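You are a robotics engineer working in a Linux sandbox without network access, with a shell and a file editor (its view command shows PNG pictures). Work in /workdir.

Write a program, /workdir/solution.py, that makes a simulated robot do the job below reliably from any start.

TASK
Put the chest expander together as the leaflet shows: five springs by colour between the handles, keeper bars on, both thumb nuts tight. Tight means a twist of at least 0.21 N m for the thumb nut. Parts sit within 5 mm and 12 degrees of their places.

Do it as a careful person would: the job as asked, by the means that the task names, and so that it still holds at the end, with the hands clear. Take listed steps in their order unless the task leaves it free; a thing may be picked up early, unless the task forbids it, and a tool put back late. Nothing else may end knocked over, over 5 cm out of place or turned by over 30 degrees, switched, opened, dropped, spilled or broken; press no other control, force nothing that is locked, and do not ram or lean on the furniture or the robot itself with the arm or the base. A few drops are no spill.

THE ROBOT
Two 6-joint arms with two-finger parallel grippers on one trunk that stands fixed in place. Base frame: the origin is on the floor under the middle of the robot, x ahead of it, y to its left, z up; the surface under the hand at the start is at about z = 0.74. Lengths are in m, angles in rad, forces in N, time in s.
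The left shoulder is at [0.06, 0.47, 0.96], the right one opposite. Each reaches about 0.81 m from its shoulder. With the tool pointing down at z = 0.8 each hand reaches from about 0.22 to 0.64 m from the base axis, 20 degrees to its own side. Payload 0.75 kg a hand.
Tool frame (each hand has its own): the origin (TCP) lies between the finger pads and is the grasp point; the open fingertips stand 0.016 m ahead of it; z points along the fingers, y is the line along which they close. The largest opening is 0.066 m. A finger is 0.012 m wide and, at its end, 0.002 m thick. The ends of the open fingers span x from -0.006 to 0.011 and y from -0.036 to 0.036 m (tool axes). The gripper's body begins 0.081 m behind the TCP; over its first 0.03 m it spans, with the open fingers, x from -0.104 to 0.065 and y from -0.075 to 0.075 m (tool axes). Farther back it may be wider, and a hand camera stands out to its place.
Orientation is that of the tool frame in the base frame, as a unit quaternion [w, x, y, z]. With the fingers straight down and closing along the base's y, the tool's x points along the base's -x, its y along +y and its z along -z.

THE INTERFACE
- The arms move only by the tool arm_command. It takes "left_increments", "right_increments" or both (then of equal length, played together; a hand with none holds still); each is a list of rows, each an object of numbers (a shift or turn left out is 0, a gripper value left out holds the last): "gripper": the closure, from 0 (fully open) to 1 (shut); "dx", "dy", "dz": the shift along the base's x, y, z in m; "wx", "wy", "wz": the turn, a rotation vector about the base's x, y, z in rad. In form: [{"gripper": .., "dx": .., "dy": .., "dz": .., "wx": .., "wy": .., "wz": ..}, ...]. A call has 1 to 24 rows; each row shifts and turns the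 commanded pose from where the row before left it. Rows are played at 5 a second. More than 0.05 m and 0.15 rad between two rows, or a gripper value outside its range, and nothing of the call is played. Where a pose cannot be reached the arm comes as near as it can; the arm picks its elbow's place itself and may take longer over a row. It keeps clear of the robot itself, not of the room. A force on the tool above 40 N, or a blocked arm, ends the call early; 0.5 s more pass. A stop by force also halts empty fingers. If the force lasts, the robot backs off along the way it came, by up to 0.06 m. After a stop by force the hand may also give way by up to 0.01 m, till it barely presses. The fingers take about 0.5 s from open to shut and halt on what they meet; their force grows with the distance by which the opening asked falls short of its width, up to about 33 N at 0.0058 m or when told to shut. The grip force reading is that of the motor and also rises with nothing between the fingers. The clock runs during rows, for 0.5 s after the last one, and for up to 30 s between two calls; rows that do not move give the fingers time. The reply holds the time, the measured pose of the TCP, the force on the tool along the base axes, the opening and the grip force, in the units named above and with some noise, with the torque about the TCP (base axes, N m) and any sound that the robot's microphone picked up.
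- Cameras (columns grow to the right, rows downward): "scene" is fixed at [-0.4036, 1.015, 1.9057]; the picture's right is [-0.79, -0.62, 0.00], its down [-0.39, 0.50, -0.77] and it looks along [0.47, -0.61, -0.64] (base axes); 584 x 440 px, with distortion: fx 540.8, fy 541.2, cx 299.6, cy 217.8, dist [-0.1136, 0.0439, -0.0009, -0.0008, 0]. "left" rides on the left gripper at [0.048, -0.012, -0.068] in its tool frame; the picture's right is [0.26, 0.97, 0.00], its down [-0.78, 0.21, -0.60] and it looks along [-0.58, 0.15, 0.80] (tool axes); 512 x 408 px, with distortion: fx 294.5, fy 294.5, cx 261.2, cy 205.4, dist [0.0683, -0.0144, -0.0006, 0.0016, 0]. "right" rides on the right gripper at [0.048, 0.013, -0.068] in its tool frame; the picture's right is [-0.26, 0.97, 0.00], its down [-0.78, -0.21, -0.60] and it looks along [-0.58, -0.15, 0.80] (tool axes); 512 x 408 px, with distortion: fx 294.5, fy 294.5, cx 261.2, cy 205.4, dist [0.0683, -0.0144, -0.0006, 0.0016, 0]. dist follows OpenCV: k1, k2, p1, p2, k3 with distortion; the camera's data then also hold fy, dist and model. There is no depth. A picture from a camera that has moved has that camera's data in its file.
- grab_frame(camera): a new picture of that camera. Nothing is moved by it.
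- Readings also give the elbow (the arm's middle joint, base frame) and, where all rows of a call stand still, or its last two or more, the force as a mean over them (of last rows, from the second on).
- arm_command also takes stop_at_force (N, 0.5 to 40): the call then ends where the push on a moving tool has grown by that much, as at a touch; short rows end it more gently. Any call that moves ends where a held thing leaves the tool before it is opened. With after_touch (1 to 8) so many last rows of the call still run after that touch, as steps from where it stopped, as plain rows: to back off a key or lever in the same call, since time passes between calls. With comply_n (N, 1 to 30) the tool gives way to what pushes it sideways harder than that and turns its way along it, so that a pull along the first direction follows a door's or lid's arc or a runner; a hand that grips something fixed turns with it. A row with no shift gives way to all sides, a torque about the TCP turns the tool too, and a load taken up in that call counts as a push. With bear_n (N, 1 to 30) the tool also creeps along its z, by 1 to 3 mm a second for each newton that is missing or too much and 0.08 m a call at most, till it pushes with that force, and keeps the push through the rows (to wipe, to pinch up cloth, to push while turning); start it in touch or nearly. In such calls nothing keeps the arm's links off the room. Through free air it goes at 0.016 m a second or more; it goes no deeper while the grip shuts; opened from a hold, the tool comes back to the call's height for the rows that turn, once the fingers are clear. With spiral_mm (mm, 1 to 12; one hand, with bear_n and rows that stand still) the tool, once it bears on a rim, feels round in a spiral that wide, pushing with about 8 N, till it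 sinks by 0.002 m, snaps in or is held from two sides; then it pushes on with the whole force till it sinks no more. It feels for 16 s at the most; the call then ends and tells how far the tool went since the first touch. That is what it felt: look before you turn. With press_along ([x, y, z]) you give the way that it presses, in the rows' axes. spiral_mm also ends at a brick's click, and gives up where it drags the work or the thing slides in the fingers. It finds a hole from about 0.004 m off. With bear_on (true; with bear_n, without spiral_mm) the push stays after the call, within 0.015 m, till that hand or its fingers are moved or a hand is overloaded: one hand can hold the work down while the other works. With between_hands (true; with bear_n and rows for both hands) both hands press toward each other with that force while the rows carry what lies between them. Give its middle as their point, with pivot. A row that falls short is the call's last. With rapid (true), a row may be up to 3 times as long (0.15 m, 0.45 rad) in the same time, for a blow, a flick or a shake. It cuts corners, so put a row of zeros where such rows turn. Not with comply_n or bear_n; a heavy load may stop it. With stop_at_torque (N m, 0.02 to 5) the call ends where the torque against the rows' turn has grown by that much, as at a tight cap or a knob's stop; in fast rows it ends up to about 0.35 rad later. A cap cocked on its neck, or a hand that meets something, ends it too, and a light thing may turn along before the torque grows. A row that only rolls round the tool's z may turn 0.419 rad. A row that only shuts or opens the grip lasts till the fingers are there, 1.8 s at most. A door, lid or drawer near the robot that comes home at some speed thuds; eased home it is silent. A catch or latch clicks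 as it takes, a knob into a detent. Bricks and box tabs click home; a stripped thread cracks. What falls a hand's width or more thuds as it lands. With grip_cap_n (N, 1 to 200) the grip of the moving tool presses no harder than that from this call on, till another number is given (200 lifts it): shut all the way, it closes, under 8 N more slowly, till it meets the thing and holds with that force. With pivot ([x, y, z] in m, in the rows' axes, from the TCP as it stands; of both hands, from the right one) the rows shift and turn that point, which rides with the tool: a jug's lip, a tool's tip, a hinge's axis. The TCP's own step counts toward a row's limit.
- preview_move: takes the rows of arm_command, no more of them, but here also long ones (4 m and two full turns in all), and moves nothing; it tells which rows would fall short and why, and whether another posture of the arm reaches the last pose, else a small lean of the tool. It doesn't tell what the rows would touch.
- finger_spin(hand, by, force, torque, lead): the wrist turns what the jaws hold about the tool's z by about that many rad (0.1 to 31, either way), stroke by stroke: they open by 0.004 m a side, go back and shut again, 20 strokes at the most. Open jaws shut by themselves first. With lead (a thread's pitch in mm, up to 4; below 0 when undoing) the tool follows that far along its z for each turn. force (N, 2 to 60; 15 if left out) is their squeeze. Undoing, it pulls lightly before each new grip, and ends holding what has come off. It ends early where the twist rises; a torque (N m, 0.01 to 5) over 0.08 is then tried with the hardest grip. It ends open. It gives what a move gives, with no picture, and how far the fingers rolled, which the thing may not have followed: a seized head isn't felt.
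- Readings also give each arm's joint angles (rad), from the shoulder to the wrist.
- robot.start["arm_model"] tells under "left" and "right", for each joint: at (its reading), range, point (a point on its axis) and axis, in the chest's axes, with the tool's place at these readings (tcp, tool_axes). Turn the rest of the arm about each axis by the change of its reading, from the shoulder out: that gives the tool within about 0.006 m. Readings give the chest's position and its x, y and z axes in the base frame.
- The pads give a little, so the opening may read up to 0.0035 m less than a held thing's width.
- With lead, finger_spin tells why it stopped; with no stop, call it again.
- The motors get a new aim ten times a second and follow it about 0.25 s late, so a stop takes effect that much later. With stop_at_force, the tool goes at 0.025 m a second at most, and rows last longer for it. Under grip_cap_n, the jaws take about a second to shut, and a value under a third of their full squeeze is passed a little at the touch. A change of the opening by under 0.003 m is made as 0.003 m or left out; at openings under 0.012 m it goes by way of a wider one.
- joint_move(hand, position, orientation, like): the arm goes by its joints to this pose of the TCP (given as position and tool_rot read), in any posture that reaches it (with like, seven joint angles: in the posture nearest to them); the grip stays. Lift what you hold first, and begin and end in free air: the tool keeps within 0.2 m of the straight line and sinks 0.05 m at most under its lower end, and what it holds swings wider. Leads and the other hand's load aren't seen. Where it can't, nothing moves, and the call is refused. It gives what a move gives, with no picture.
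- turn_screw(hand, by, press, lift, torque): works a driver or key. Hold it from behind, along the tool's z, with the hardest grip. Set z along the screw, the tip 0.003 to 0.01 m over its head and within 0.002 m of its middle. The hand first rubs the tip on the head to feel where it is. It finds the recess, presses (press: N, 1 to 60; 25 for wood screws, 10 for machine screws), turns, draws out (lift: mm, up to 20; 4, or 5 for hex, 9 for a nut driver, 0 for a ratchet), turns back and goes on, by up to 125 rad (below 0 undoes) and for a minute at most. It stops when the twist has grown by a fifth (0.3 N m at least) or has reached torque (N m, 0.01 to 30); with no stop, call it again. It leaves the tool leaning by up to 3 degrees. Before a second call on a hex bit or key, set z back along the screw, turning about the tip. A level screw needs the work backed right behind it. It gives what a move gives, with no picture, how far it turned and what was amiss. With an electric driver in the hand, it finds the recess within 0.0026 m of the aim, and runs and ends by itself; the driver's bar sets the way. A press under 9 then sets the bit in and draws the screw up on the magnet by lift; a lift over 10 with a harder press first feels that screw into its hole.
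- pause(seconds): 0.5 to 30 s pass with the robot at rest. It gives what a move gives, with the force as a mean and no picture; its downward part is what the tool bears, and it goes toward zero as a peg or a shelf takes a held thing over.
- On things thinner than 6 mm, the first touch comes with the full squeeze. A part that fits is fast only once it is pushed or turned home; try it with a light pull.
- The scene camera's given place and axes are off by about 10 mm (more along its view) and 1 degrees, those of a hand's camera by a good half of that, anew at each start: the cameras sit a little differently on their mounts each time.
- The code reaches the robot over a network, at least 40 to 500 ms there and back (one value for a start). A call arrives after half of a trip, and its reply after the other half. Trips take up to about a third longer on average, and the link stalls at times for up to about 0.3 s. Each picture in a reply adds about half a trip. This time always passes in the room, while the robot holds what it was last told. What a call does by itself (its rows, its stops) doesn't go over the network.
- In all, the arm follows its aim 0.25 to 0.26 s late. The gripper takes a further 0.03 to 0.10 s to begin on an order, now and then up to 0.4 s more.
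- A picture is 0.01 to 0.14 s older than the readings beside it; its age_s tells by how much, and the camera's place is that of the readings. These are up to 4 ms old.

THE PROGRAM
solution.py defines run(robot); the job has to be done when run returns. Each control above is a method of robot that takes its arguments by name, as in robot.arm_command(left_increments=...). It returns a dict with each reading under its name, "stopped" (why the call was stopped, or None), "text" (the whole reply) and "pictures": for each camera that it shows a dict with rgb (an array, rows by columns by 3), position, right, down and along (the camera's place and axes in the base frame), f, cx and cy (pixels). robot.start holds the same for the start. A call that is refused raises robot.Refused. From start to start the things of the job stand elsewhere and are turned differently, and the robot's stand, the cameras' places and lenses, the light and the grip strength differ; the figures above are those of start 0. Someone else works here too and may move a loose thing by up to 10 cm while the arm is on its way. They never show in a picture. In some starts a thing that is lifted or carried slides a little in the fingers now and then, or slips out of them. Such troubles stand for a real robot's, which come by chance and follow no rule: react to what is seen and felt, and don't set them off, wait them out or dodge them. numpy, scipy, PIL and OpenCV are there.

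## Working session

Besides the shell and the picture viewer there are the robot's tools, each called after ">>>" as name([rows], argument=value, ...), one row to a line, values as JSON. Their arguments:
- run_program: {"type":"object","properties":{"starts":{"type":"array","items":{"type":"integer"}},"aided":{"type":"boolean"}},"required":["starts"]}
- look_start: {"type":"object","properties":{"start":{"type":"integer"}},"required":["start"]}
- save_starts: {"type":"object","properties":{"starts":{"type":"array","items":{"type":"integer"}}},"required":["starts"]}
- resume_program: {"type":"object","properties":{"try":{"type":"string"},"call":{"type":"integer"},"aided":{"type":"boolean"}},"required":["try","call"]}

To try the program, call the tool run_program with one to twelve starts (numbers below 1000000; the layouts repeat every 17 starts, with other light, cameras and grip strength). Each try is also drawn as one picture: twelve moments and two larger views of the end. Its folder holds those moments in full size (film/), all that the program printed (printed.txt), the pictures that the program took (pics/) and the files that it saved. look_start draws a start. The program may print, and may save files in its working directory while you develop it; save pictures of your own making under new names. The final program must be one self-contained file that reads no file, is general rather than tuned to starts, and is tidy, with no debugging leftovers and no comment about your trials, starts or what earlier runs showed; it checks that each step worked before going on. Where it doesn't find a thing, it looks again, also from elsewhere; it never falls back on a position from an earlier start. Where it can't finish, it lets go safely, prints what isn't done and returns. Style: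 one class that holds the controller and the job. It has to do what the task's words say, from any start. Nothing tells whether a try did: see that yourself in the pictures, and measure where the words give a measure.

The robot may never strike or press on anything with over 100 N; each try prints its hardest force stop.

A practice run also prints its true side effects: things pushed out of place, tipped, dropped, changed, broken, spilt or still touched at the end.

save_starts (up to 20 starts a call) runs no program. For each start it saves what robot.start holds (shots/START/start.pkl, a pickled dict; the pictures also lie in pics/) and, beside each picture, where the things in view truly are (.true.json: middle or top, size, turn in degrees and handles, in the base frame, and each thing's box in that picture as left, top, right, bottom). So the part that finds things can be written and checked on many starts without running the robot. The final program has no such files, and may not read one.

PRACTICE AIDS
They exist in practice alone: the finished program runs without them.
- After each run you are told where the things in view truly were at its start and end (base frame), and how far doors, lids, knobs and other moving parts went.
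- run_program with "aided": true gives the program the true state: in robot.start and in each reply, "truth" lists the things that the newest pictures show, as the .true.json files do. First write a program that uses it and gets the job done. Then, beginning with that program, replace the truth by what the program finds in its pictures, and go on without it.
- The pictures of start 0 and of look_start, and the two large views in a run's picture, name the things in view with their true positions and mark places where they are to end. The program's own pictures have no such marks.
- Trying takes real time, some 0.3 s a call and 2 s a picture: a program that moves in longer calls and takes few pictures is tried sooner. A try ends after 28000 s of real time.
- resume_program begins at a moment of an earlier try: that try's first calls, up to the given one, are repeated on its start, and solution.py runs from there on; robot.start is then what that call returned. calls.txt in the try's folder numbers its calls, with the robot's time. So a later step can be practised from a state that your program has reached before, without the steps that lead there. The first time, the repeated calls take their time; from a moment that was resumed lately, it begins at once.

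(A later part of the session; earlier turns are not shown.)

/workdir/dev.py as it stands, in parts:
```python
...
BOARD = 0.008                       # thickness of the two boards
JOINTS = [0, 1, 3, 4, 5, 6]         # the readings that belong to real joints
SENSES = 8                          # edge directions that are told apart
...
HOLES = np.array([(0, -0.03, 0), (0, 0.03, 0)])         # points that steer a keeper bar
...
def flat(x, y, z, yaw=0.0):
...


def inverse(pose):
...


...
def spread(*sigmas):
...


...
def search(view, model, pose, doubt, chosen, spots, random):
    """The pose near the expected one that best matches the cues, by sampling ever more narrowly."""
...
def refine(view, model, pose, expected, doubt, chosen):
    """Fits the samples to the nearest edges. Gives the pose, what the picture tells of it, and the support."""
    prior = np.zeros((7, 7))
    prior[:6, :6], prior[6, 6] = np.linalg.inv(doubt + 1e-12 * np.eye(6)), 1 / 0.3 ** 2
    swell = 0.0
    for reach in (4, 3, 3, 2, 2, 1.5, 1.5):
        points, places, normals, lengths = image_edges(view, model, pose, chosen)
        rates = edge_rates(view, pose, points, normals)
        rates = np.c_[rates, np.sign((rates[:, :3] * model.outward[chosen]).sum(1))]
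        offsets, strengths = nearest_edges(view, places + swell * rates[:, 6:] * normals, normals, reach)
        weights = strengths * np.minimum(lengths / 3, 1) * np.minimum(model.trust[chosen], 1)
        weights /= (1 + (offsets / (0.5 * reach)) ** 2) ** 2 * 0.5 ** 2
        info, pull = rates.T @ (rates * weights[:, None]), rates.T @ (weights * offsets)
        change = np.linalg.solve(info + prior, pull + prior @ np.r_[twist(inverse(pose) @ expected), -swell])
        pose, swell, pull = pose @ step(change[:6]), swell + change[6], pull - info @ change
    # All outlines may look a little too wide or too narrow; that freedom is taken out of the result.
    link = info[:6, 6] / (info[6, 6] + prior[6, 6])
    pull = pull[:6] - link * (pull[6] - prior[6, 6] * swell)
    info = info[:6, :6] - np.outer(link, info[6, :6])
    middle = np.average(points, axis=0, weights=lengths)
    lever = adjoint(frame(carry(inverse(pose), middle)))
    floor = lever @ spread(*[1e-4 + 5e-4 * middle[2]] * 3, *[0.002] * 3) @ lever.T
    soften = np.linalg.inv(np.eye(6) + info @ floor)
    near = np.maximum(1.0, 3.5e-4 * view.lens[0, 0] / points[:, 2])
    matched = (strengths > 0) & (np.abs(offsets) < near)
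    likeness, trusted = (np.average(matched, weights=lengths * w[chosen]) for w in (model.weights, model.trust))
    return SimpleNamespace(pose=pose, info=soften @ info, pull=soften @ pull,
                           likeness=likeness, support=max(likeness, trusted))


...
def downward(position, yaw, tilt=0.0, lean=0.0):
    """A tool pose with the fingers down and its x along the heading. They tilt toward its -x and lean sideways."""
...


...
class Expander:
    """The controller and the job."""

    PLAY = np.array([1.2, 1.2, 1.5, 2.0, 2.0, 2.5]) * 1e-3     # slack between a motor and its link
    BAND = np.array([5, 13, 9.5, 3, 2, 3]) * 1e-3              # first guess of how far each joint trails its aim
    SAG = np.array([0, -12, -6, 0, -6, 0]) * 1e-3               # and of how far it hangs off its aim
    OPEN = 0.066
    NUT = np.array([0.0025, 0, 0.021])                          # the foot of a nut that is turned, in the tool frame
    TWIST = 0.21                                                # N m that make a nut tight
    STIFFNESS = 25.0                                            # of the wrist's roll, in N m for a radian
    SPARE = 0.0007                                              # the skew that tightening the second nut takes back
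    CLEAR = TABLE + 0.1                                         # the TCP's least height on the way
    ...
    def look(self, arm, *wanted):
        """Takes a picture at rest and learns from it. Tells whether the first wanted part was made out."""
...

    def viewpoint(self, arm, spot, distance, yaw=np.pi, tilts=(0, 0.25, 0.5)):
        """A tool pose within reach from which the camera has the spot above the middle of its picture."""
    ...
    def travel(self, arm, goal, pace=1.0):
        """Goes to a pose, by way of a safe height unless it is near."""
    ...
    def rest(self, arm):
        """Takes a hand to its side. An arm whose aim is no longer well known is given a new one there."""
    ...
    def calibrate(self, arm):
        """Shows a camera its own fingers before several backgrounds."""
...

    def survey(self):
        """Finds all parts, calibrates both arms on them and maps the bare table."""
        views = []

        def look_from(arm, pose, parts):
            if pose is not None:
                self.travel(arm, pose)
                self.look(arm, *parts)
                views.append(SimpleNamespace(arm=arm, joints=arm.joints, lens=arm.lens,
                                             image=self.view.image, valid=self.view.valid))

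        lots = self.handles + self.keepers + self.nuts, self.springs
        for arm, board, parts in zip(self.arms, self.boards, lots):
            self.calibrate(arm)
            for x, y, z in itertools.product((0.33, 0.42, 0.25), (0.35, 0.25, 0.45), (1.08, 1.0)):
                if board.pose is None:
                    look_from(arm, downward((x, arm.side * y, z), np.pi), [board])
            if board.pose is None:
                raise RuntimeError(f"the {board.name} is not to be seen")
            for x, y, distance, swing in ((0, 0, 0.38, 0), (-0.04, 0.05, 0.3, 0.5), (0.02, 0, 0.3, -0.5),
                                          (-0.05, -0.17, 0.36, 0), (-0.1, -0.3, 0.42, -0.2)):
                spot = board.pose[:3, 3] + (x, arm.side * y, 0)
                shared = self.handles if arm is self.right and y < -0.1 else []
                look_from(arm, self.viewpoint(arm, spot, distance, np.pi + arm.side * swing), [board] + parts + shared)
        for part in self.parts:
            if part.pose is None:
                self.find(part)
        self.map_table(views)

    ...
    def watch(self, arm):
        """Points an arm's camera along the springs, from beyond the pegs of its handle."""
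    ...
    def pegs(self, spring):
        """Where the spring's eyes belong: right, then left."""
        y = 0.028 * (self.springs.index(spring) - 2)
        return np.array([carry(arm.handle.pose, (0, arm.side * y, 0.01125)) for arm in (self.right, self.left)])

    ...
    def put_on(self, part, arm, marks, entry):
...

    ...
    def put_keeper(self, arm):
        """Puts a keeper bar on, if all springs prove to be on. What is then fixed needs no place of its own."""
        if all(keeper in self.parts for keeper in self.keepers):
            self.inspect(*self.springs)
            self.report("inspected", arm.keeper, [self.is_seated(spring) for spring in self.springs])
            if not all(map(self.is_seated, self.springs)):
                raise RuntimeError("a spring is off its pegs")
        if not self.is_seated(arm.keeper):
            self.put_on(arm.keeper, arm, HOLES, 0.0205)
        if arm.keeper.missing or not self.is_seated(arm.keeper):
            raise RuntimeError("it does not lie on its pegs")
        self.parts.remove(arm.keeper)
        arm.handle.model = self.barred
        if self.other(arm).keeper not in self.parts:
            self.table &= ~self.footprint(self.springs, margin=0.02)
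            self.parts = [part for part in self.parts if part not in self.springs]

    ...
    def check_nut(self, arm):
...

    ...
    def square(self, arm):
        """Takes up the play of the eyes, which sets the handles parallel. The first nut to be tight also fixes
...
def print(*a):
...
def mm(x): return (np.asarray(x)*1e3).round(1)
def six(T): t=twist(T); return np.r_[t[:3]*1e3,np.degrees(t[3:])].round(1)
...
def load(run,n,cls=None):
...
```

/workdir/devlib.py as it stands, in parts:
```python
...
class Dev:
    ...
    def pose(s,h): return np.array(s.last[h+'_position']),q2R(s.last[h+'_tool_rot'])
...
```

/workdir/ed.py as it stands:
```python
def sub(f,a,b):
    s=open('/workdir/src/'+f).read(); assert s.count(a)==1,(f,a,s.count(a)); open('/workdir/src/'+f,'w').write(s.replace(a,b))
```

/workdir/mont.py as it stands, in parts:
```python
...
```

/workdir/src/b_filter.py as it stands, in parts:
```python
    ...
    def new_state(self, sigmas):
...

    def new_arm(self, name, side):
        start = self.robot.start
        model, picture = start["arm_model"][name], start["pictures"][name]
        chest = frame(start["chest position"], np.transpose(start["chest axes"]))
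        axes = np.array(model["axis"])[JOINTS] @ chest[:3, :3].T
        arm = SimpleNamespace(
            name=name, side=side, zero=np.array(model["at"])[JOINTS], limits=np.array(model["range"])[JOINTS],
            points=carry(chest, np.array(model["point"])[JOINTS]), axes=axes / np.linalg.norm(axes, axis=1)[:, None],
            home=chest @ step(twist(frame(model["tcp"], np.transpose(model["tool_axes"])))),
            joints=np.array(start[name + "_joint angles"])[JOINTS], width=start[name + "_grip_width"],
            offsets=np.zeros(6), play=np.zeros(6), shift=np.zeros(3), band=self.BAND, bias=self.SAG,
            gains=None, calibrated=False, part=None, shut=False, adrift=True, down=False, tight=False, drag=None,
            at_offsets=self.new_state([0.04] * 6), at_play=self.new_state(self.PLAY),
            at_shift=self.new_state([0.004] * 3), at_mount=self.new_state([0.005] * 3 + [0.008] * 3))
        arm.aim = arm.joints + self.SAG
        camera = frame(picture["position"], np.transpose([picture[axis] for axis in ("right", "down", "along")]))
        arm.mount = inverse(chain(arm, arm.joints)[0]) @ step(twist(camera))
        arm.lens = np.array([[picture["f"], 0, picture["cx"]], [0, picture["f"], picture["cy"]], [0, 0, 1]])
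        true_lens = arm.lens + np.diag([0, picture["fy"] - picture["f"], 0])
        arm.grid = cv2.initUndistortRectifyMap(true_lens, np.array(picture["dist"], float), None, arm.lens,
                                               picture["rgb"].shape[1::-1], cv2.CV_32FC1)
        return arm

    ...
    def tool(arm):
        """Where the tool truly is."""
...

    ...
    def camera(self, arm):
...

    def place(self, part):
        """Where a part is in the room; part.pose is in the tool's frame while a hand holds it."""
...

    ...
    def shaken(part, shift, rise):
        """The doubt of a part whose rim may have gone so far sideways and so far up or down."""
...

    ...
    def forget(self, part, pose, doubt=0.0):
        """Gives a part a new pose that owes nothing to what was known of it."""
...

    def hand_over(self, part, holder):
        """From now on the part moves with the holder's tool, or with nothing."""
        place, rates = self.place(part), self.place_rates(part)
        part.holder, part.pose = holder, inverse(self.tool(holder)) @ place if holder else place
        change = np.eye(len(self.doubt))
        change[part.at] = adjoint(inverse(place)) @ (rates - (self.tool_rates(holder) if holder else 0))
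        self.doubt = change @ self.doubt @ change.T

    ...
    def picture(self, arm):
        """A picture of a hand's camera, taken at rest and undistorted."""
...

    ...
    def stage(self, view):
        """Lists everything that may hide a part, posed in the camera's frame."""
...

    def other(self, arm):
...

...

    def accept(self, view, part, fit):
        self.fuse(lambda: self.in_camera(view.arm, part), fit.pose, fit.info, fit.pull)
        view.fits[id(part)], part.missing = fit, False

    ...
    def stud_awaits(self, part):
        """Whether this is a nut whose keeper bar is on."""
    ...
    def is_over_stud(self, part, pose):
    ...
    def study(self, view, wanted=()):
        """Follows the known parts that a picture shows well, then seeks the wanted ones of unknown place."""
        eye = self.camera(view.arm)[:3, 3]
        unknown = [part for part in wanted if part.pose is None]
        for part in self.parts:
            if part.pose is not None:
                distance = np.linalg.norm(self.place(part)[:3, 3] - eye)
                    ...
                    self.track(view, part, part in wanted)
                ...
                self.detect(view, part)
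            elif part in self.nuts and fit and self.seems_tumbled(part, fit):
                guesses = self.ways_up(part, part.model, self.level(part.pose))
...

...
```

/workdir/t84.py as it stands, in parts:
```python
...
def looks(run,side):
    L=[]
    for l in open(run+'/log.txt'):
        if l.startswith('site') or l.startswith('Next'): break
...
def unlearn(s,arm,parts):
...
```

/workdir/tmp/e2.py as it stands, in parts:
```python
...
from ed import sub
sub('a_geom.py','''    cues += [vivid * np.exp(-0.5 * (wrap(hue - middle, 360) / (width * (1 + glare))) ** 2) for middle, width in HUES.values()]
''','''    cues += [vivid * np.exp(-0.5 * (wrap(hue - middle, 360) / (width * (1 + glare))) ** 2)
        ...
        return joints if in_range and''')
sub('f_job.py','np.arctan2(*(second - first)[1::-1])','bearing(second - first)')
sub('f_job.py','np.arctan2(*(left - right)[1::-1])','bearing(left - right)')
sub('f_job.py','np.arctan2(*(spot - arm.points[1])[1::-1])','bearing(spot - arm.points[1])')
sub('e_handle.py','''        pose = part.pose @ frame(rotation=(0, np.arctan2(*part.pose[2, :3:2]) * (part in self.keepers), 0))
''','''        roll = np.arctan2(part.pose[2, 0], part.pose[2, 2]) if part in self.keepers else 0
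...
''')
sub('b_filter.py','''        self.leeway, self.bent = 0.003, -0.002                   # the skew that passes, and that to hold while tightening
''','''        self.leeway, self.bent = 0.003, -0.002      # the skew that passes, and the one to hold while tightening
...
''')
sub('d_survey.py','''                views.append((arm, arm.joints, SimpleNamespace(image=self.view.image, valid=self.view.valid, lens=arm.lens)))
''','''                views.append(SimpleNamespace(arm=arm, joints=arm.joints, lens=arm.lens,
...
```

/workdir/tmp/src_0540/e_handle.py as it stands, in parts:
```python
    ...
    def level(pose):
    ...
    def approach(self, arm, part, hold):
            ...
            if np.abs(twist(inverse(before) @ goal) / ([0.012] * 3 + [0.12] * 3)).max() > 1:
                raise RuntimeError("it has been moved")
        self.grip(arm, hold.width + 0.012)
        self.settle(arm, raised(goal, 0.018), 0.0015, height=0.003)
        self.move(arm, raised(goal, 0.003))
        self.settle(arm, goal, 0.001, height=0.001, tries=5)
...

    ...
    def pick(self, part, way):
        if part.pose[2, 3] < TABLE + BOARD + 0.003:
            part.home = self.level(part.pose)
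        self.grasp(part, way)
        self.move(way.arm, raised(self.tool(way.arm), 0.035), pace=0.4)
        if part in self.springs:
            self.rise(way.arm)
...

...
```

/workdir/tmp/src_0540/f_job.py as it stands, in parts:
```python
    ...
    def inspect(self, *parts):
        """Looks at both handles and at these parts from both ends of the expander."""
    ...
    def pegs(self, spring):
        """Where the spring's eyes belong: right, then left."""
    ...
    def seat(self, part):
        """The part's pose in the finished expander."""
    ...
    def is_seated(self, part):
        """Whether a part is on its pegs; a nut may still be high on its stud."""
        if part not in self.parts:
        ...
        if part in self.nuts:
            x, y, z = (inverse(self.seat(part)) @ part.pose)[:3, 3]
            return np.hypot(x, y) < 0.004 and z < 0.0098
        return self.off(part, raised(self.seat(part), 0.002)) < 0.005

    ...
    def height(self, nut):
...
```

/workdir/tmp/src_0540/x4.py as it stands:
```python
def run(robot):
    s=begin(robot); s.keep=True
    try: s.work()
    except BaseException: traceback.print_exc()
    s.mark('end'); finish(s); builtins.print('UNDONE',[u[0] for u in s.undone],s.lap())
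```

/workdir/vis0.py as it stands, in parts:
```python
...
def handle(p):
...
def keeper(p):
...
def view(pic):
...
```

```bash
cd /workdir; python3 - <<'EOF'
import sys; sys.path.insert(0,'/workdir')
from ed import sub
sub('d_survey.py','''    def survey(self):
        """Finds all parts, calibrates both arms on them and maps the bare table."""
        views = []

        def look_from(arm, pose, parts):
            if pose is not None:
                self.travel(arm, pose)
                self.look(arm, *parts)
                views.append(SimpleNamespace(arm=arm, joints=arm.joints, lens=arm.lens,
                                             image=self.view.image, valid=self.view.valid))

        lots = self.handles + self.keepers + self.nuts, self.springs
        for arm, board, parts in zip(self.arms, self.boards, lots):
            self.calibrate(arm)
            for x, y, z in itertools.product((0.33, 0.42, 0.25), (0.35, 0.25, 0.45), (1.08, 1.0)):
                if board.pose is None:
                    look_from(arm, downward((x, arm.side * y, z), np.pi), [board])
            if board.pose is None:
                raise RuntimeError(f"the {board.name} is not to be seen")
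            for x, y, distance, swing in ((0, 0, 0.38, 0), (-0.04, 0.05, 0.3, 0.5), (0.02, 0, 0.3, -0.5),
                                          (-0.05, -0.17, 0.36, 0), (-0.1, -0.3, 0.42, -0.2)):
                spot = board.pose[:3, 3] + (x, arm.side * y, 0)
                shared = self.handles if arm is self.right and y < -0.1 else []
                look_from(arm, self.viewpoint(arm, spot, distance, np.pi + arm.side * swing), [board] + parts + shared)
        for part in self.parts:
''','''    def tour(self, arm, board, lot, views):
        """Calibrates an arm afresh on a board and the parts about it, adding the pictures to the views.
        Tells whether they agree with each other."""
        def look_from(pose, *parts):
            if pose is None:
                return []
            self.travel(arm, pose)
            self.look(arm, *parts)
            views.append(SimpleNamespace(arm=arm, joints=arm.joints, lens=arm.lens,
                                         image=self.view.image, valid=self.view.valid))
            return [fit.surprise for fit in self.view.fits.values()]

        for x, y, z in itertools.product((0.33, 0.42, 0.25), (0.35, 0.25, 0.45), (1.08, 1.0)):
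            if board.pose is None:
                look_from(downward((x, arm.side * y, z), np.pi), board)
        if board.pose is None:
            raise RuntimeError(f"the {board.name} is not to be seen")
        middle, surprises = board.pose[:3, 3], []
        self.unlearn(arm, lot)
        for x, y, distance, swing in ((0, 0, 0.38, 0), (-0.04, 0.05, 0.3, 0.5), (0.02, 0, 0.3, -0.5),
                                      (-0.05, -0.17, 0.36, 0), (-0.1, -0.3, 0.42, -0.2)):
            spot = (middle if board.pose is None else board.pose[:3, 3]) + (x, arm.side * y, 0)
            shared = self.handles if arm is self.right and y < -0.1 else []
            surprises += look_from(self.viewpoint(arm, spot, distance, np.pi + arm.side * swing), *lot, *shared)
        self.report("toured", arm, np.mean(np.square(surprises)).round(1), mm(arm.shift))
        return board.pose is not None and np.mean(np.square(surprises)) < 3.5

    def survey(self):
        """Finds all parts, calibrates both arms on them and maps the bare table."""
        views, (pale, dark) = [], self.boards
        lots = self.handles + [pale] + self.keepers + self.nuts, [dark] + self.springs     # a handle may hide an edge
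        for arm, board, lot in zip(self.arms, self.boards, lots):
            self.calibrate(arm)
            for _ in range(3):
                if self.tour(arm, board, lot, views):
                    break
        for part in self.parts:
''')
sub('b_filter.py','''    def hand_over(self, part, holder):''','''    def unlearn(self, arm, parts):
        """Drops all that is known of an arm's errors and of these parts."""
        for part in parts:
            self.forget(part, None)
        arm.offsets, arm.shift = np.zeros(6), np.zeros(3)
        for at, sigmas in ((arm.at_offsets, self.OFFSETS), (arm.at_shift, self.SHIFT)):
            self.doubt[at], self.doubt[:, at] = 0, 0
            self.doubt[at, at] = spread(*sigmas)

    def hand_over(self, part, holder):''')
sub('b_filter.py','''at_offsets=self.new_state([0.04] * 6)''','''at_offsets=self.new_state(self.OFFSETS)''')
sub('b_filter.py','''at_shift=self.new_state([0.004] * 3)''','''at_shift=self.new_state(self.SHIFT)''')
sub('a_geom.py','''    PLAY = np.array(''','''    OFFSETS = np.full(6, 0.04)                                  # how far the joint readings may be off
    SHIFT = np.full(3, 0.004)                                   # and the whole arm
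    PLAY = np.array(''')
sub('a_geom.py','''    return SimpleNamespace(pose=pose, info=soften @ info, pull=soften @ pull,
                           likeness=likeness, support=max(likeness, trusted))''','''    return SimpleNamespace(pose=pose, info=soften @ info, pull=soften @ pull, likeness=likeness, surprise=0.0,
                           support=max(likeness, trusted), merit=(matched - 0.5) @ (lengths * model.weights[chosen]))''')
sub('a_geom.py','''    """Fits the samples to the nearest edges. Gives the pose, what the picture tells of it, and the support."""''',
'''    """Fits the samples to the nearest edges. Gives the pose, what the picture tells of it, the share of the outline
    that is matched, and as merit the length by which that exceeds the rest."""''')
sub('b_filter.py','''    def accept(self, view, part, fit):''','''    def realign(self, view, keeper):
        """A keeper bar looks much the same one hole further on: moves it there if that explains more of a picture."""
        seen, merits = keeper.pose, {}
        for shift in (0, PITCH, -PITCH):
            keeper.pose = seen @ flat(0, shift, 0)
            self.stage(view)
            fit = self.fit(view, keeper, 0.0)
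            merits[shift] = fit.merit + 25 * (not shift) if fit else 0
        keeper.pose = seen @ flat(0, max(merits, key=merits.get), 0)
        self.report("realigned", keeper, {k: round(v) for k, v in merits.items()})

    def accept(self, view, part, fit):''')
sub('b_filter.py','''            elif part in self.nuts and fit and self.seems_tumbled''','''            elif part in self.keepers and fit:
                self.realign(view, part)
            elif part in self.nuts and fit and self.seems_tumbled''')
sub('a_geom.py','''JOINTS = [''','''PITCH = 0.028                       # from peg to peg
JOINTS = [''')
sub('f_job.py','''y = 0.028 * (self.springs''','''y = PITCH * (self.springs''')
EOF
python3 build.py > /dev/null
cat > t87.py <<'EOF'
# keeper realignment margins on stored looks
import sys,re,builtins,numpy as np
import dev
from dev import *
dev.print=lambda *a:None
class Q(Dev):
    study=Expander.study
    def report(s,what,part,*a):
        if what=='realigned': s.out.append((s.keepers.index(part),bool(part.holder),a[0]))
for run in sys.argv[1:]:
    lines=open(run+'/log.txt').read().split('\n'); stepname=''
    for l in lines:
        if l.startswith('Next'): stepname=l[6:]
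        if not(l.startswith('   L') and re.search(r'\*ke\d+/\d',l)): continue
        n=int(l.split()[0][1:])
        try: s,v=load(run,n,Q)
        except Exception as e: builtins.print(run,n,'ERR',repr(e)[:80]); continue
        s.out=[]; 
        if '*pa' in l: want=[k for k in s.keepers if k.pose is not None]
        else:
            toks=[t for t in l.split()[3:] if 'ke' in t[:3]]; ks=[k for k in s.parts if k.kind=='bar' and k.pose is not None]
            eye=s.camera(v.arm)[:3,3]
            want=[k for k in ks if k.holder] or [min(ks,key=lambda k:np.linalg.norm(s.place(k)[:3,3]-eye))]
        s.study(v,want)
        for k,h,m in s.out:
            ms=list(m.values()); builtins.print(run[5:],n,v.arm.name[0],k,int(h),ms[0]-25,ms[1],ms[2],'|',stepname,flush=True)
EOF
(OMP_NUM_THREADS=1 timeout 540 python3 t87.py runs/042_start30* runs/044* runs/040* > tmp/ka.txt 2>&1 &); OMP_NUM_THREADS=1 timeout 540 python3 t87.py runs/038_* runs/042_start31* > tmp/kb.txt 2>&1; sleep 20; wc -l tmp/ka.txt tmp/kb.txt; grep -c ERR tmp/ka.txt tmp/kb.txt; head -5 tmp/ka.txt
```

```text
  546 tmp/ka.txt
  558 tmp/kb.txt
 1104 total
tmp/ka.txt:0
tmp/kb.txt:0
042_start301 22 l 0 0 114 6 36 | 
042_start301 22 l 1 0 219 12 66 | 
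042_start301 25 l 0 0 283 99 122 | 
042_start301 25 l 1 0 353 150 128 | 
042_start301 28 l 0 0 104 48 50 | 
```

```bash
cd /workdir; cat > t88.py <<'EOF'
import numpy as np
R=[]
for f in ('tmp/ka.txt','tmp/kb.txt'):
    for l in open(f):
        a,b=l.split('|'); a=a.split(); R.append((int(a[5])-max(int(a[6]),int(a[7])),l.strip()))
R.sort(); m=np.array([r[0] for r in R]); print(np.percentile(m,[0,1,2,5,10,25,50,75]))
for r in R[:45]: print(r)
EOF
python3 t88.py
```

```text
[-21.     5.09  36.12  50.    63.    89.   150.   188.  ]
(-21, '044_start318 245 r 1 1 238 18 259 | fetching the right keeper bar')
(-9, '042_start309 31 l 1 0 68 43 77 |')
(-8, '044_start318 679 r 1 1 298 79 306 | the right keeper bar')
(-7, '044_start318 698 r 1 1 315 76 322 | the right keeper bar')
(-3, '044_start318 674 r 1 1 294 61 297 | the right keeper bar')
(-2, '038_start261 168 l 1 0 205 200 207 | fetching the left keeper bar')
(-1, '042_start306 31 l 0 0 91 92 43 |')
(0, '038_start258 31 l 1 0 66 66 46 |')
(0, '038_start264 31 l 0 0 58 51 58 |')
(0, '044_start318 31 l 0 0 70 43 70 |')
(4, '038_start257 167 l 1 0 145 141 70 | fetching the left keeper bar')
(5, '044_start318 686 r 1 1 318 79 313 | the right keeper bar')
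(8, '040_start300 214 r 1 1 297 10 289 | fetching the right keeper bar')
(18, '042_start310 697 l 0 1 379 361 70 | the left keeper bar')
(25, '038_start257 193 l 0 1 293 268 -56 | fetching the left keeper bar')
(29, '038_start254 157 l 0 0 325 296 219 | fetching the left keeper bar')
(33, '040_start300 191 l 1 0 266 154 233 | fetching the right keeper bar')
(34, '038_start261 235 r 1 0 437 403 344 | fetching the right keeper bar')
(35, '042_start305 859 l 1 1 98 63 3 | the right keeper bar')
(35, '044_start318 623 r 0 1 133 98 43 | the left keeper bar')
(36, '042_start304 751 l 1 1 85 49 -7 | the right keeper bar')
(36, '042_start310 774 r 1 1 398 334 362 | the right keeper bar')
(36, '044_start319 31 l 1 0 81 45 22 |')
(38, '038_start253 28 l 1 0 101 59 63 |')
(38, '038_start261 28 l 1 0 38 0 -26 |')
(38, '042_start302 603 r 0 1 145 94 107 | the left keeper bar')
(38, '042_start303 28 l 1 0 99 49 61 |')
(39, '038_start257 31 l 1 0 39 0 0 |')
(39, '040_start278 207 r 1 1 411 145 372 | fetching the right keeper bar')
(39, '044_start319 28 l 0 0 72 32 33 |')
(40, '042_start302 31 l 0 0 44 4 0 |')
(40, '042_start309 28 l 1 0 87 46 47 |')
(40, '042_start310 31 l 1 0 44 0 4 |')
(40, '042_start310 769 r 1 1 365 321 325 | the right keeper bar')
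(42, '038_start263 28 l 0 0 91 49 47 |')
(42, '038_start264 31 l 1 0 120 38 78 |')
(42, '040_start295 28 l 0 0 120 78 36 |')
(42, '044_start318 617 r 0 1 125 83 55 | the left keeper bar')
(43, '038_start254 160 l 1 0 227 87 184 | fetching the left keeper bar')
(44, '042_start310 787 l 1 1 109 65 25 | the right keeper bar')
(46, '038_start258 28 l 1 0 121 43 75 |')
(46, '040_start266 197 l 1 1 393 269 347 | fetching the right keeper bar')
(47, '042_start304 28 l 0 0 82 35 35 |')
(48, '038_start255 720 r 0 1 93 9 45 | the left keeper bar')
(48, '038_start259 620 l 1 1 137 89 20 | the right keeper bar')
```

```bash
cd /workdir; python3 mont.py runs/044_start318/L0245.jpg runs/044_start318/L0679.jpg runs/040_start300/L0214.jpg runs/042_start310/L0697.jpg runs/038_start261/L0168.jpg runs/038_start257/L0167.jpg -c 3
```

```text
(no output)
```

View /workdir/tmp/m.png

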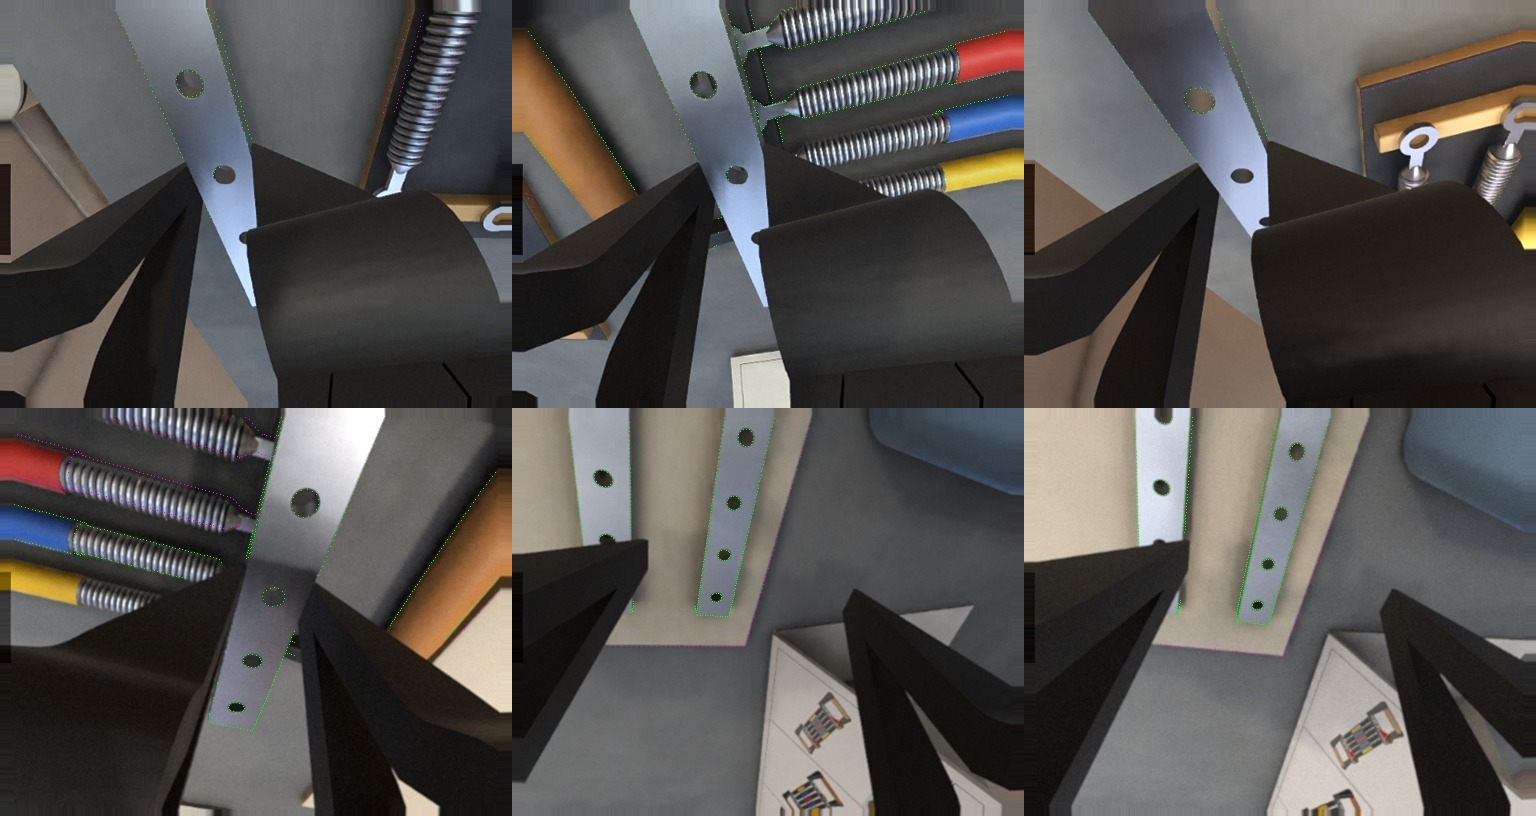

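```bash
cd /workdir; python3 - <<'EOF'
import sys; sys.path.insert(0,'/workdir')
from ed import sub
sub('b_filter.py','''elif part in self.keepers and fit:''','''elif part in self.keepers and fit and not part.holder:''')
sub('f_job.py','''            self.put_on(arm.keeper, arm, HOLES, 0.0205)
        if arm.keeper.missing''','''            self.put_on(arm.keeper, arm, HOLES, 0.0205)
        self.watch(arm)
        self.look(arm, arm.keeper, arm.handle)                                  # from here both its ends show
        if arm.keeper.missing''')
EOF
python3 build.py > /dev/null
cat > t89.py <<'EOF'
# keeper realignment: recovery from a shifted estimate
import sys,re,builtins,numpy as np
import dev
from dev import *
dev.print=lambda *a:None
class Q(Dev):
    study=Expander.study
for run in sys.argv[1:]:
    lines=open(run+'/log.txt').read().split('\n'); stepname=''
    for l in lines:
        if l.startswith('Next'): stepname=l[6:]
        if not(stepname and l.startswith('   L') and re.search(r'\*ke\d+/\d',l)): continue
        n=int(l.split()[0][1:]); out=[]
        for sh in (0.028,-0.028,0.017,-0.017):
            s,v=load(run,n,Q)
            ks=[k for k in s.parts if k.kind=='bar' and k.pose is not None]
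            if any(k.holder for k in ks): break
            tip=s.tool(v.arm)[:3,3]; k=min(ks,key=lambda k:np.linalg.norm(s.place(k)[:3,3]-tip))
            p0=k.pose.copy(); k.pose=k.pose@flat(0,sh,0); ok=s.study(v,[k])
            out.append(round((inverse(p0)@k.pose)[1,3]*1e3) if ok else 'F')
        if out: builtins.print(run[5:],n,v.arm.name[0],out,'|',stepname,flush=True)
EOF
(OMP_NUM_THREADS=1 timeout 400 python3 t89.py runs/042_start30[1-5] runs/044_start318 > tmp/ka.txt 2>&1 &); OMP_NUM_THREADS=1 timeout 400 python3 t89.py runs/038_start25[3-8] > tmp/kb.txt 2>&1; sleep 20; cat tmp/ka.txt tmp/kb.txt | wc -l;  cat tmp/ka.txt tmp/kb.txt | grep -E "[\[ -][12][0-9][],]|F'"
```

```text
173
042_start302 184 l [0, 1, 1, 'F'] | fetching the right keeper bar
042_start302 590 l [0, 0, 0, 'F'] | the left keeper bar
042_start302 637 r ['F', 0, 0, 0] | the right keeper bar
042_start303 164 l [0, 0, 0, 'F'] | fetching the right keeper bar
042_start304 152 l [0, 0, 27, 0] | fetching the right keeper bar
042_start304 653 l [0, 0, 26, -2] | the left keeper bar
042_start304 686 l [0, 0, -1, 'F'] | the left keeper bar
042_start305 771 l [0, 0, 25, -3] | the left keeper bar
042_start305 774 l [0, 0, 'F', 0] | the left keeper bar
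044_start318 233 r [0, 0, 'F', 0] | fetching the right keeper bar
038_start253 160 l [-1, 0, 'F', 0] | fetching the right keeper bar
038_start255 241 r ['F', 0, 0, 0] | fetching the right keeper bar
038_start255 244 r [0, 0, 'F', 0] | fetching the right keeper bar
038_start255 736 r ['F', 0, -1, -1] | the right keeper bar
038_start256 597 l [0, 0, 26, 1] | the left keeper bar
038_start256 600 l [-1, 0, 'F', -1] | the left keeper bar
038_start257 231 l [1, 1, 2, -26] | fetching the right keeper bar
038_start257 593 l [0, 'F', 0, 'F'] | the left keeper bar
038_start258 167 l [0, 0, 27, 0] | fetching the right keeper bar
038_start258 200 r [10, 'F', 10, 'F'] | fetching the right keeper bar
```

```bash
cd /workdir; python3 - <<'EOF'
import sys; sys.path.insert(0,'/workdir')
from ed import sub
sub('b_filter.py','''fit = self.fit(view, keeper, 0.0)''','''fit = self.fit(view, keeper, self.shaken(keeper, 0.002, 0.001))''')
sub('f_job.py','''            x, y, z = (inverse(self.seat(part)) @ part.pose)[:3, 3]
            return np.hypot(x, y) < 0.004 and z < 0.0098
''','''            return self.is_over_stud(part, part.pose) and self.height(part) < 0.011 and part.pose[2, 2] > 0.96
''')
sub('f_job.py','''"""Whether a part is on its pegs; a nut may still be high on its stud."""''','''"""Whether a part is on its pegs. A nut may still be high on its stud; beside it, it could not be so near."""''')
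sub('e_handle.py','''                raise RuntimeError("it has been moved")
''','''                raise RuntimeError("it has been moved")
            if part in self.nuts and self.is_seated(part):
                raise RuntimeError("it is on its stud already")
''')
sub('e_handle.py','''            part.home = self.level(part.pose)
''','''            part.home = self.level(part.pose)
        elif self.stud_awaits(part):                                            # a nut so high may be on its stud
            self.inspect()
''')
EOF
python3 build.py > /dev/null; (OMP_NUM_THREADS=1 timeout 400 python3 t89.py runs/042_start30[45] runs/038_start25[67] > tmp/ka.txt 2>&1 &); OMP_NUM_THREADS=1 timeout 300 python3 t87.py runs/038_start25[78] runs/038_start26[14] runs/042_start30[69] runs/044_start318  > tmp/kb.txt 2>&1; sleep 30; cat tmp/ka.txt | wc -l;  cat tmp/ka.txt | grep -E "[\[ -][12][0-9][],]|F'"; sed -i "s/('tmp\/ka.txt','tmp\/kb.txt')/('tmp\/kb.txt',)/" t88.py; python3 t88.py | head -14; cat t54.py | head -60
```

```text
53
042_start304 653 l [0, 0, 26, -2] | the left keeper bar
042_start304 686 l [0, 0, -1, 'F'] | the left keeper bar
042_start305 771 l [28, 0, -3, -3] | the left keeper bar
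042_start305 774 l [0, 0, 'F', 0] | the left keeper bar
038_start256 600 l [-1, 0, 'F', -1] | the left keeper bar
[-16.    -3.71  -1.14  17.45  45.6   69.75 140.   170.25]
(-16, '038_start261 235 r 1 0 437 453 344 | fetching the right keeper bar')
(-5, '042_start309 31 l 1 0 67 35 72 |')
(-2, '038_start261 168 l 1 0 205 200 207 | fetching the left keeper bar')
(-1, '044_start318 31 l 0 0 70 43 71 |')
(0, '038_start258 31 l 1 0 66 66 46 |')
(0, '042_start306 31 l 0 0 92 92 44 |')
(1, '038_start264 31 l 0 0 59 52 58 |')
(14, '038_start257 167 l 1 0 270 256 253 | fetching the left keeper bar')
(37, '038_start257 31 l 1 0 37 -14 0 |')
(37, '038_start264 31 l 1 0 110 40 73 |')
(38, '042_start309 28 l 1 0 88 47 50 |')
(41, '042_start306 22 l 0 0 110 26 69 |')
(43, '042_start306 28 l 0 0 110 52 67 |')
import sys,glob,re,io,contextlib,builtins
import dry,dev
from dev import *
import numpy as np
def state(run):
    ms=sorted(int(x) for x in re.findall(r'M_(\d+)',' '.join(glob.glob(run+'/M_*.pkl'))))
    for m in ms[1:4]:
        try: return dry.make(f'{run}/M_{m}.pkl')
        except TypeError: pass
def shove(s,part,rng,reach,log):
    others=[p for p in s.parts if p is not part and p not in s.boards]
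    for _ in range(200):
        a=rng.uniform(0,6.28); d=rng.uniform(0.01,reach); xy=part.pose[:2,3]+d*np.array([np.cos(a),np.sin(a)])
        pose=flat(*xy,TABLE,yaw_of(part.pose)+rng.uniform(-1,1)*(0.6 if reach<0.11 else 3.14))
        f=s.footprint([part],[pose]); b=s.footprint(s.boards)
        if (f&~s.table).any() or (f&s.footprint(others,margin=0.004)).any(): continue
        if (f&b).any():
            if (f&~b).any() or (part in s.springs)!=(f&s.footprint(s.boards[1:])).any(): continue
            pose[2,3]+=0.01925 if part in s.springs else BOARD
        elif part in s.springs: pose[2,3]+=0.0075
        if min(s.distance(a,xy) for a in s.arms)>0.72: continue
        part.pose=pose; log.append(f'SHOVE {part.name} {six(pose)[[0,1,5]]}'); return
def trial(run,seed,verbose=False):
    rng=np.random.default_rng(seed); log=[]
    dev.print=dry.print=lambda *a: log.append(' '.join(map(str,a)))
    s=state(run)
    if s is None: return
    if seed:
        when=set(rng.integers(2,12,size=3)); count=[0]; step0=s.next_step
        for a in s.arms: a.offsets=rng.normal(size=6)*[0.004,0.004,0.004,0.03,0.03,0.03]
        def next_step():
            count[0]+=1
            if count[0] in when and not any(a.part for a in s.arms):
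                loose=[p for p in s.parts if p not in s.boards and (p in s.handles and not any(map(s.is_seated,s.springs)) or p not in s.handles and not s.is_seated(p))]
                shove(s,loose[rng.integers(len(loose))],rng,0.1 if rng.random()<0.6 else 0.3,log)
            step0()
        s.next_step=next_step
    t=time.time()
    try: s.work()
    except Exception as e: log.append('EXC '+repr(e)+traceback.format_exc()[-300:])
    g=[l for l in log if 'grasp' in l]; tr=sorted(set(l[9:] for l in log if 'Trouble' in l))
    if verbose: builtins.print('\n'.join(l for l in log if not l.startswith('STEP')))
    ok='together' in log[-1]
    builtins.print(run[5:],int(run.split('start')[1])%17,'seed',seed,'ok' if ok else 'FAIL '+log[-1][:50],'grasps',len(g),'cpu %.0f'%(time.time()-t),tr,[l[6:] for l in log if 'SHOVE' in l] if not ok or tr or len(g)>27 else '',flush=True)
if __name__=='__main__':
    for seed in eval(sys.argv[1]):
        for k,run in enumerate(sys.argv[2:]): trial(run,seed and seed*100+k)
```

```bash
cd /workdir; python3 mont.py runs/038_start261/L0235.jpg runs/042_start305/L0771.jpg runs/042_start304/L0653.jpg -c 3
```

```text
(no output)
```

View /workdir/tmp/m.png

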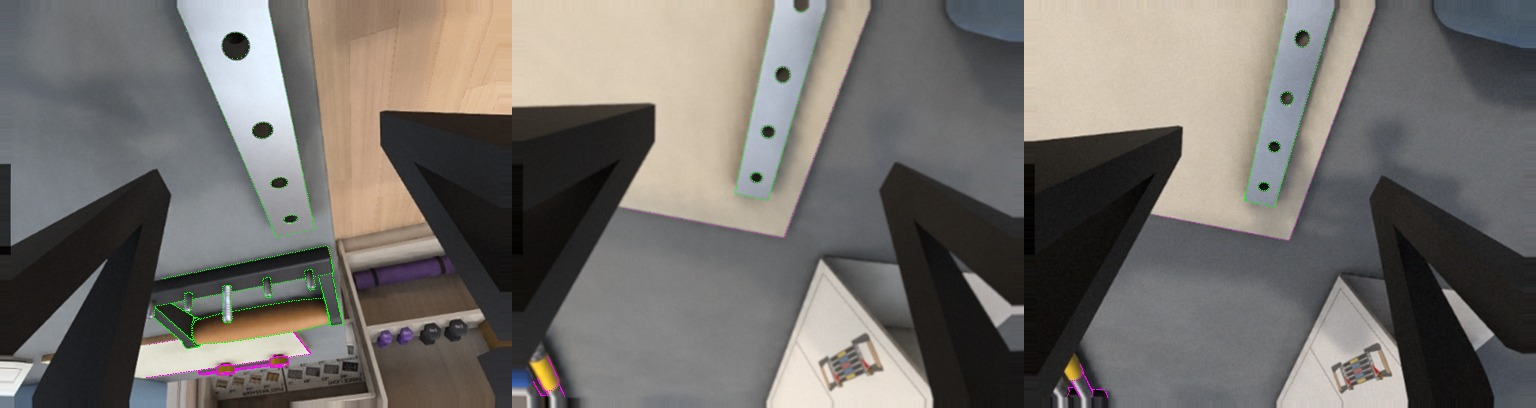

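```bash
cd /workdir; python3 - <<'EOF'
import sys; sys.path.insert(0,'/workdir')
from ed import sub
sub('b_filter.py','''fit = self.fit(view, keeper, self.shaken(keeper, 0.002, 0.001))''','''fit = self.fit(view, keeper, 0.0)''')
EOF
python3 build.py > /dev/null; OMP_NUM_THREADS=1 timeout 200 python3 t54.py "range(0,1)" $(cat tmp/A | head -c 200 | tr ' ' '\n' | head -4) 2>&1 | cut -c1-200; cat > t90.py <<'EOF'
from dev import *
import dev,builtins
dev.print=builtins.print
import os
run='/workdir/runs/044_start319'; os.chdir('tmp/rp')
s,v=load(run,1257); a=s.right; s.study(v,[a.nut,a.handle]); builtins.print(six(inverse(s.seat(a.nut))@a.nut.pose), s.is_seated(a.nut), a.nut.pose[2,2]); s.check_nut(a); builtins.print(six(a.nut.pose),six(a.handle.pose))
EOF
python3 t90.py; OMP_NUM_THREADS=1 python3 t81.py runs/043_start318 runs/044_start318/start.pkl 81 30 2>&1 | cut -c1-200 | grep -v "dq\|off"; python3 build.py z_dev.py x4.py
```

```text
028_start221 0 seed 0 ok grasps 21 cpu 9 [] 
034_start239 1 seed 0 ok grasps 20 cpu 7 [] 
034_start240 2 seed 0 ok grasps 21 cpu 7 [] 
028_start224 3 seed 0 ok grasps 21 cpu 8 [] 
   L1257 r ok *ha79/0/3 *th75/1/4
[   1.2   -4.8    6.1    2.    -1.1 -147.4] True 0.999561800673501
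[ 453.7 -101.1  765.8    0.8    0.6  -57.7] [ 451.8 -101.8  739.2   -0.7    0.3   89.5]
STEP t 0 wall 0
16 fingers left 3 1.0
   L20 l ok *pa89/n/0
   L24 l ok *pa99/n/0 *ha86/n/0 *ha-- *ke97/n/0 *ke98/n/0 *th99/n/0 *th88/n/0
28 realigned keeper bar {0: 126, 0.028: 28, -0.028: 25}
28 realigned keeper bar {0: 148, 0.028: 38, -0.028: 35}
   L28 l ok *pa100/0/1 *ha85/0/1 *ha-- *ke98/0/1 *ke99/0/1 *th98/0/1 *th93/0/1
32 realigned keeper bar {0: 249, 0.028: 144, -0.028: 101}
32 realigned keeper bar {0: 289, 0.028: 87, -0.028: 73}
   L32 l ok *pa100/0/0 *ha93/0/1 *ha-- *ke99/0/1 *ke95/0/1 *th98/0/0 *th--
36 realigned keeper bar {0: 130, 0.028: 59, -0.028: 59}
36 realigned keeper bar {0: 114, 0.028: 32, -0.028: 41}
   L36 l ok *pa97/0/1 *ha89/0/1 *ha91/n/0 *ke89/0/1 *ke90/0/1 *th-- *th98/0/1
   L40 l ok *pa95/0/1 *ha91/0/1 *ha88/0/1 *ke-- *ke-- *th-- *th--
40 toured left 0.4 [-0.4 -0.1  1.2]
52 fingers right 3 0.99
   L56 r ok *da75/n/0
   L59 r ok *da77/n/0 *re84/n/0 *bl78/n/0 *bl-- *ye86/n/0 *ye84/n/0
   L63 r ok *da74/0/1 *re89/0/2 *bl86/0/1 *bl-- *ye82/0/0 *ye90/0/1
   L67 r ok *da82/0/2 *re94/0/1 *bl89/0/1 *bl-- *ye89/0/1 *ye87/0/1
   L71 r ok *da86/0/2 *ha-- *ha-- *re75/0/1 *bl70/0/2 *bl81/n/0 *ye85/0/1 *ye83/0/1
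   L76 r ok *da90/0/1 *ha-- *ha-- *re-- *bl-- *bl78/0/2 *ye-- *ye--
76 toured right 1.3 [-0.9 -0.   2. ]
   L80 r ok *da88/0/2 *ha95/0/1
site [432. -76. 740.   0.   0. 124.]
Next: the first handle
END ('/workdir/runs/043_start318/pics/084_left.png', 'left')
```

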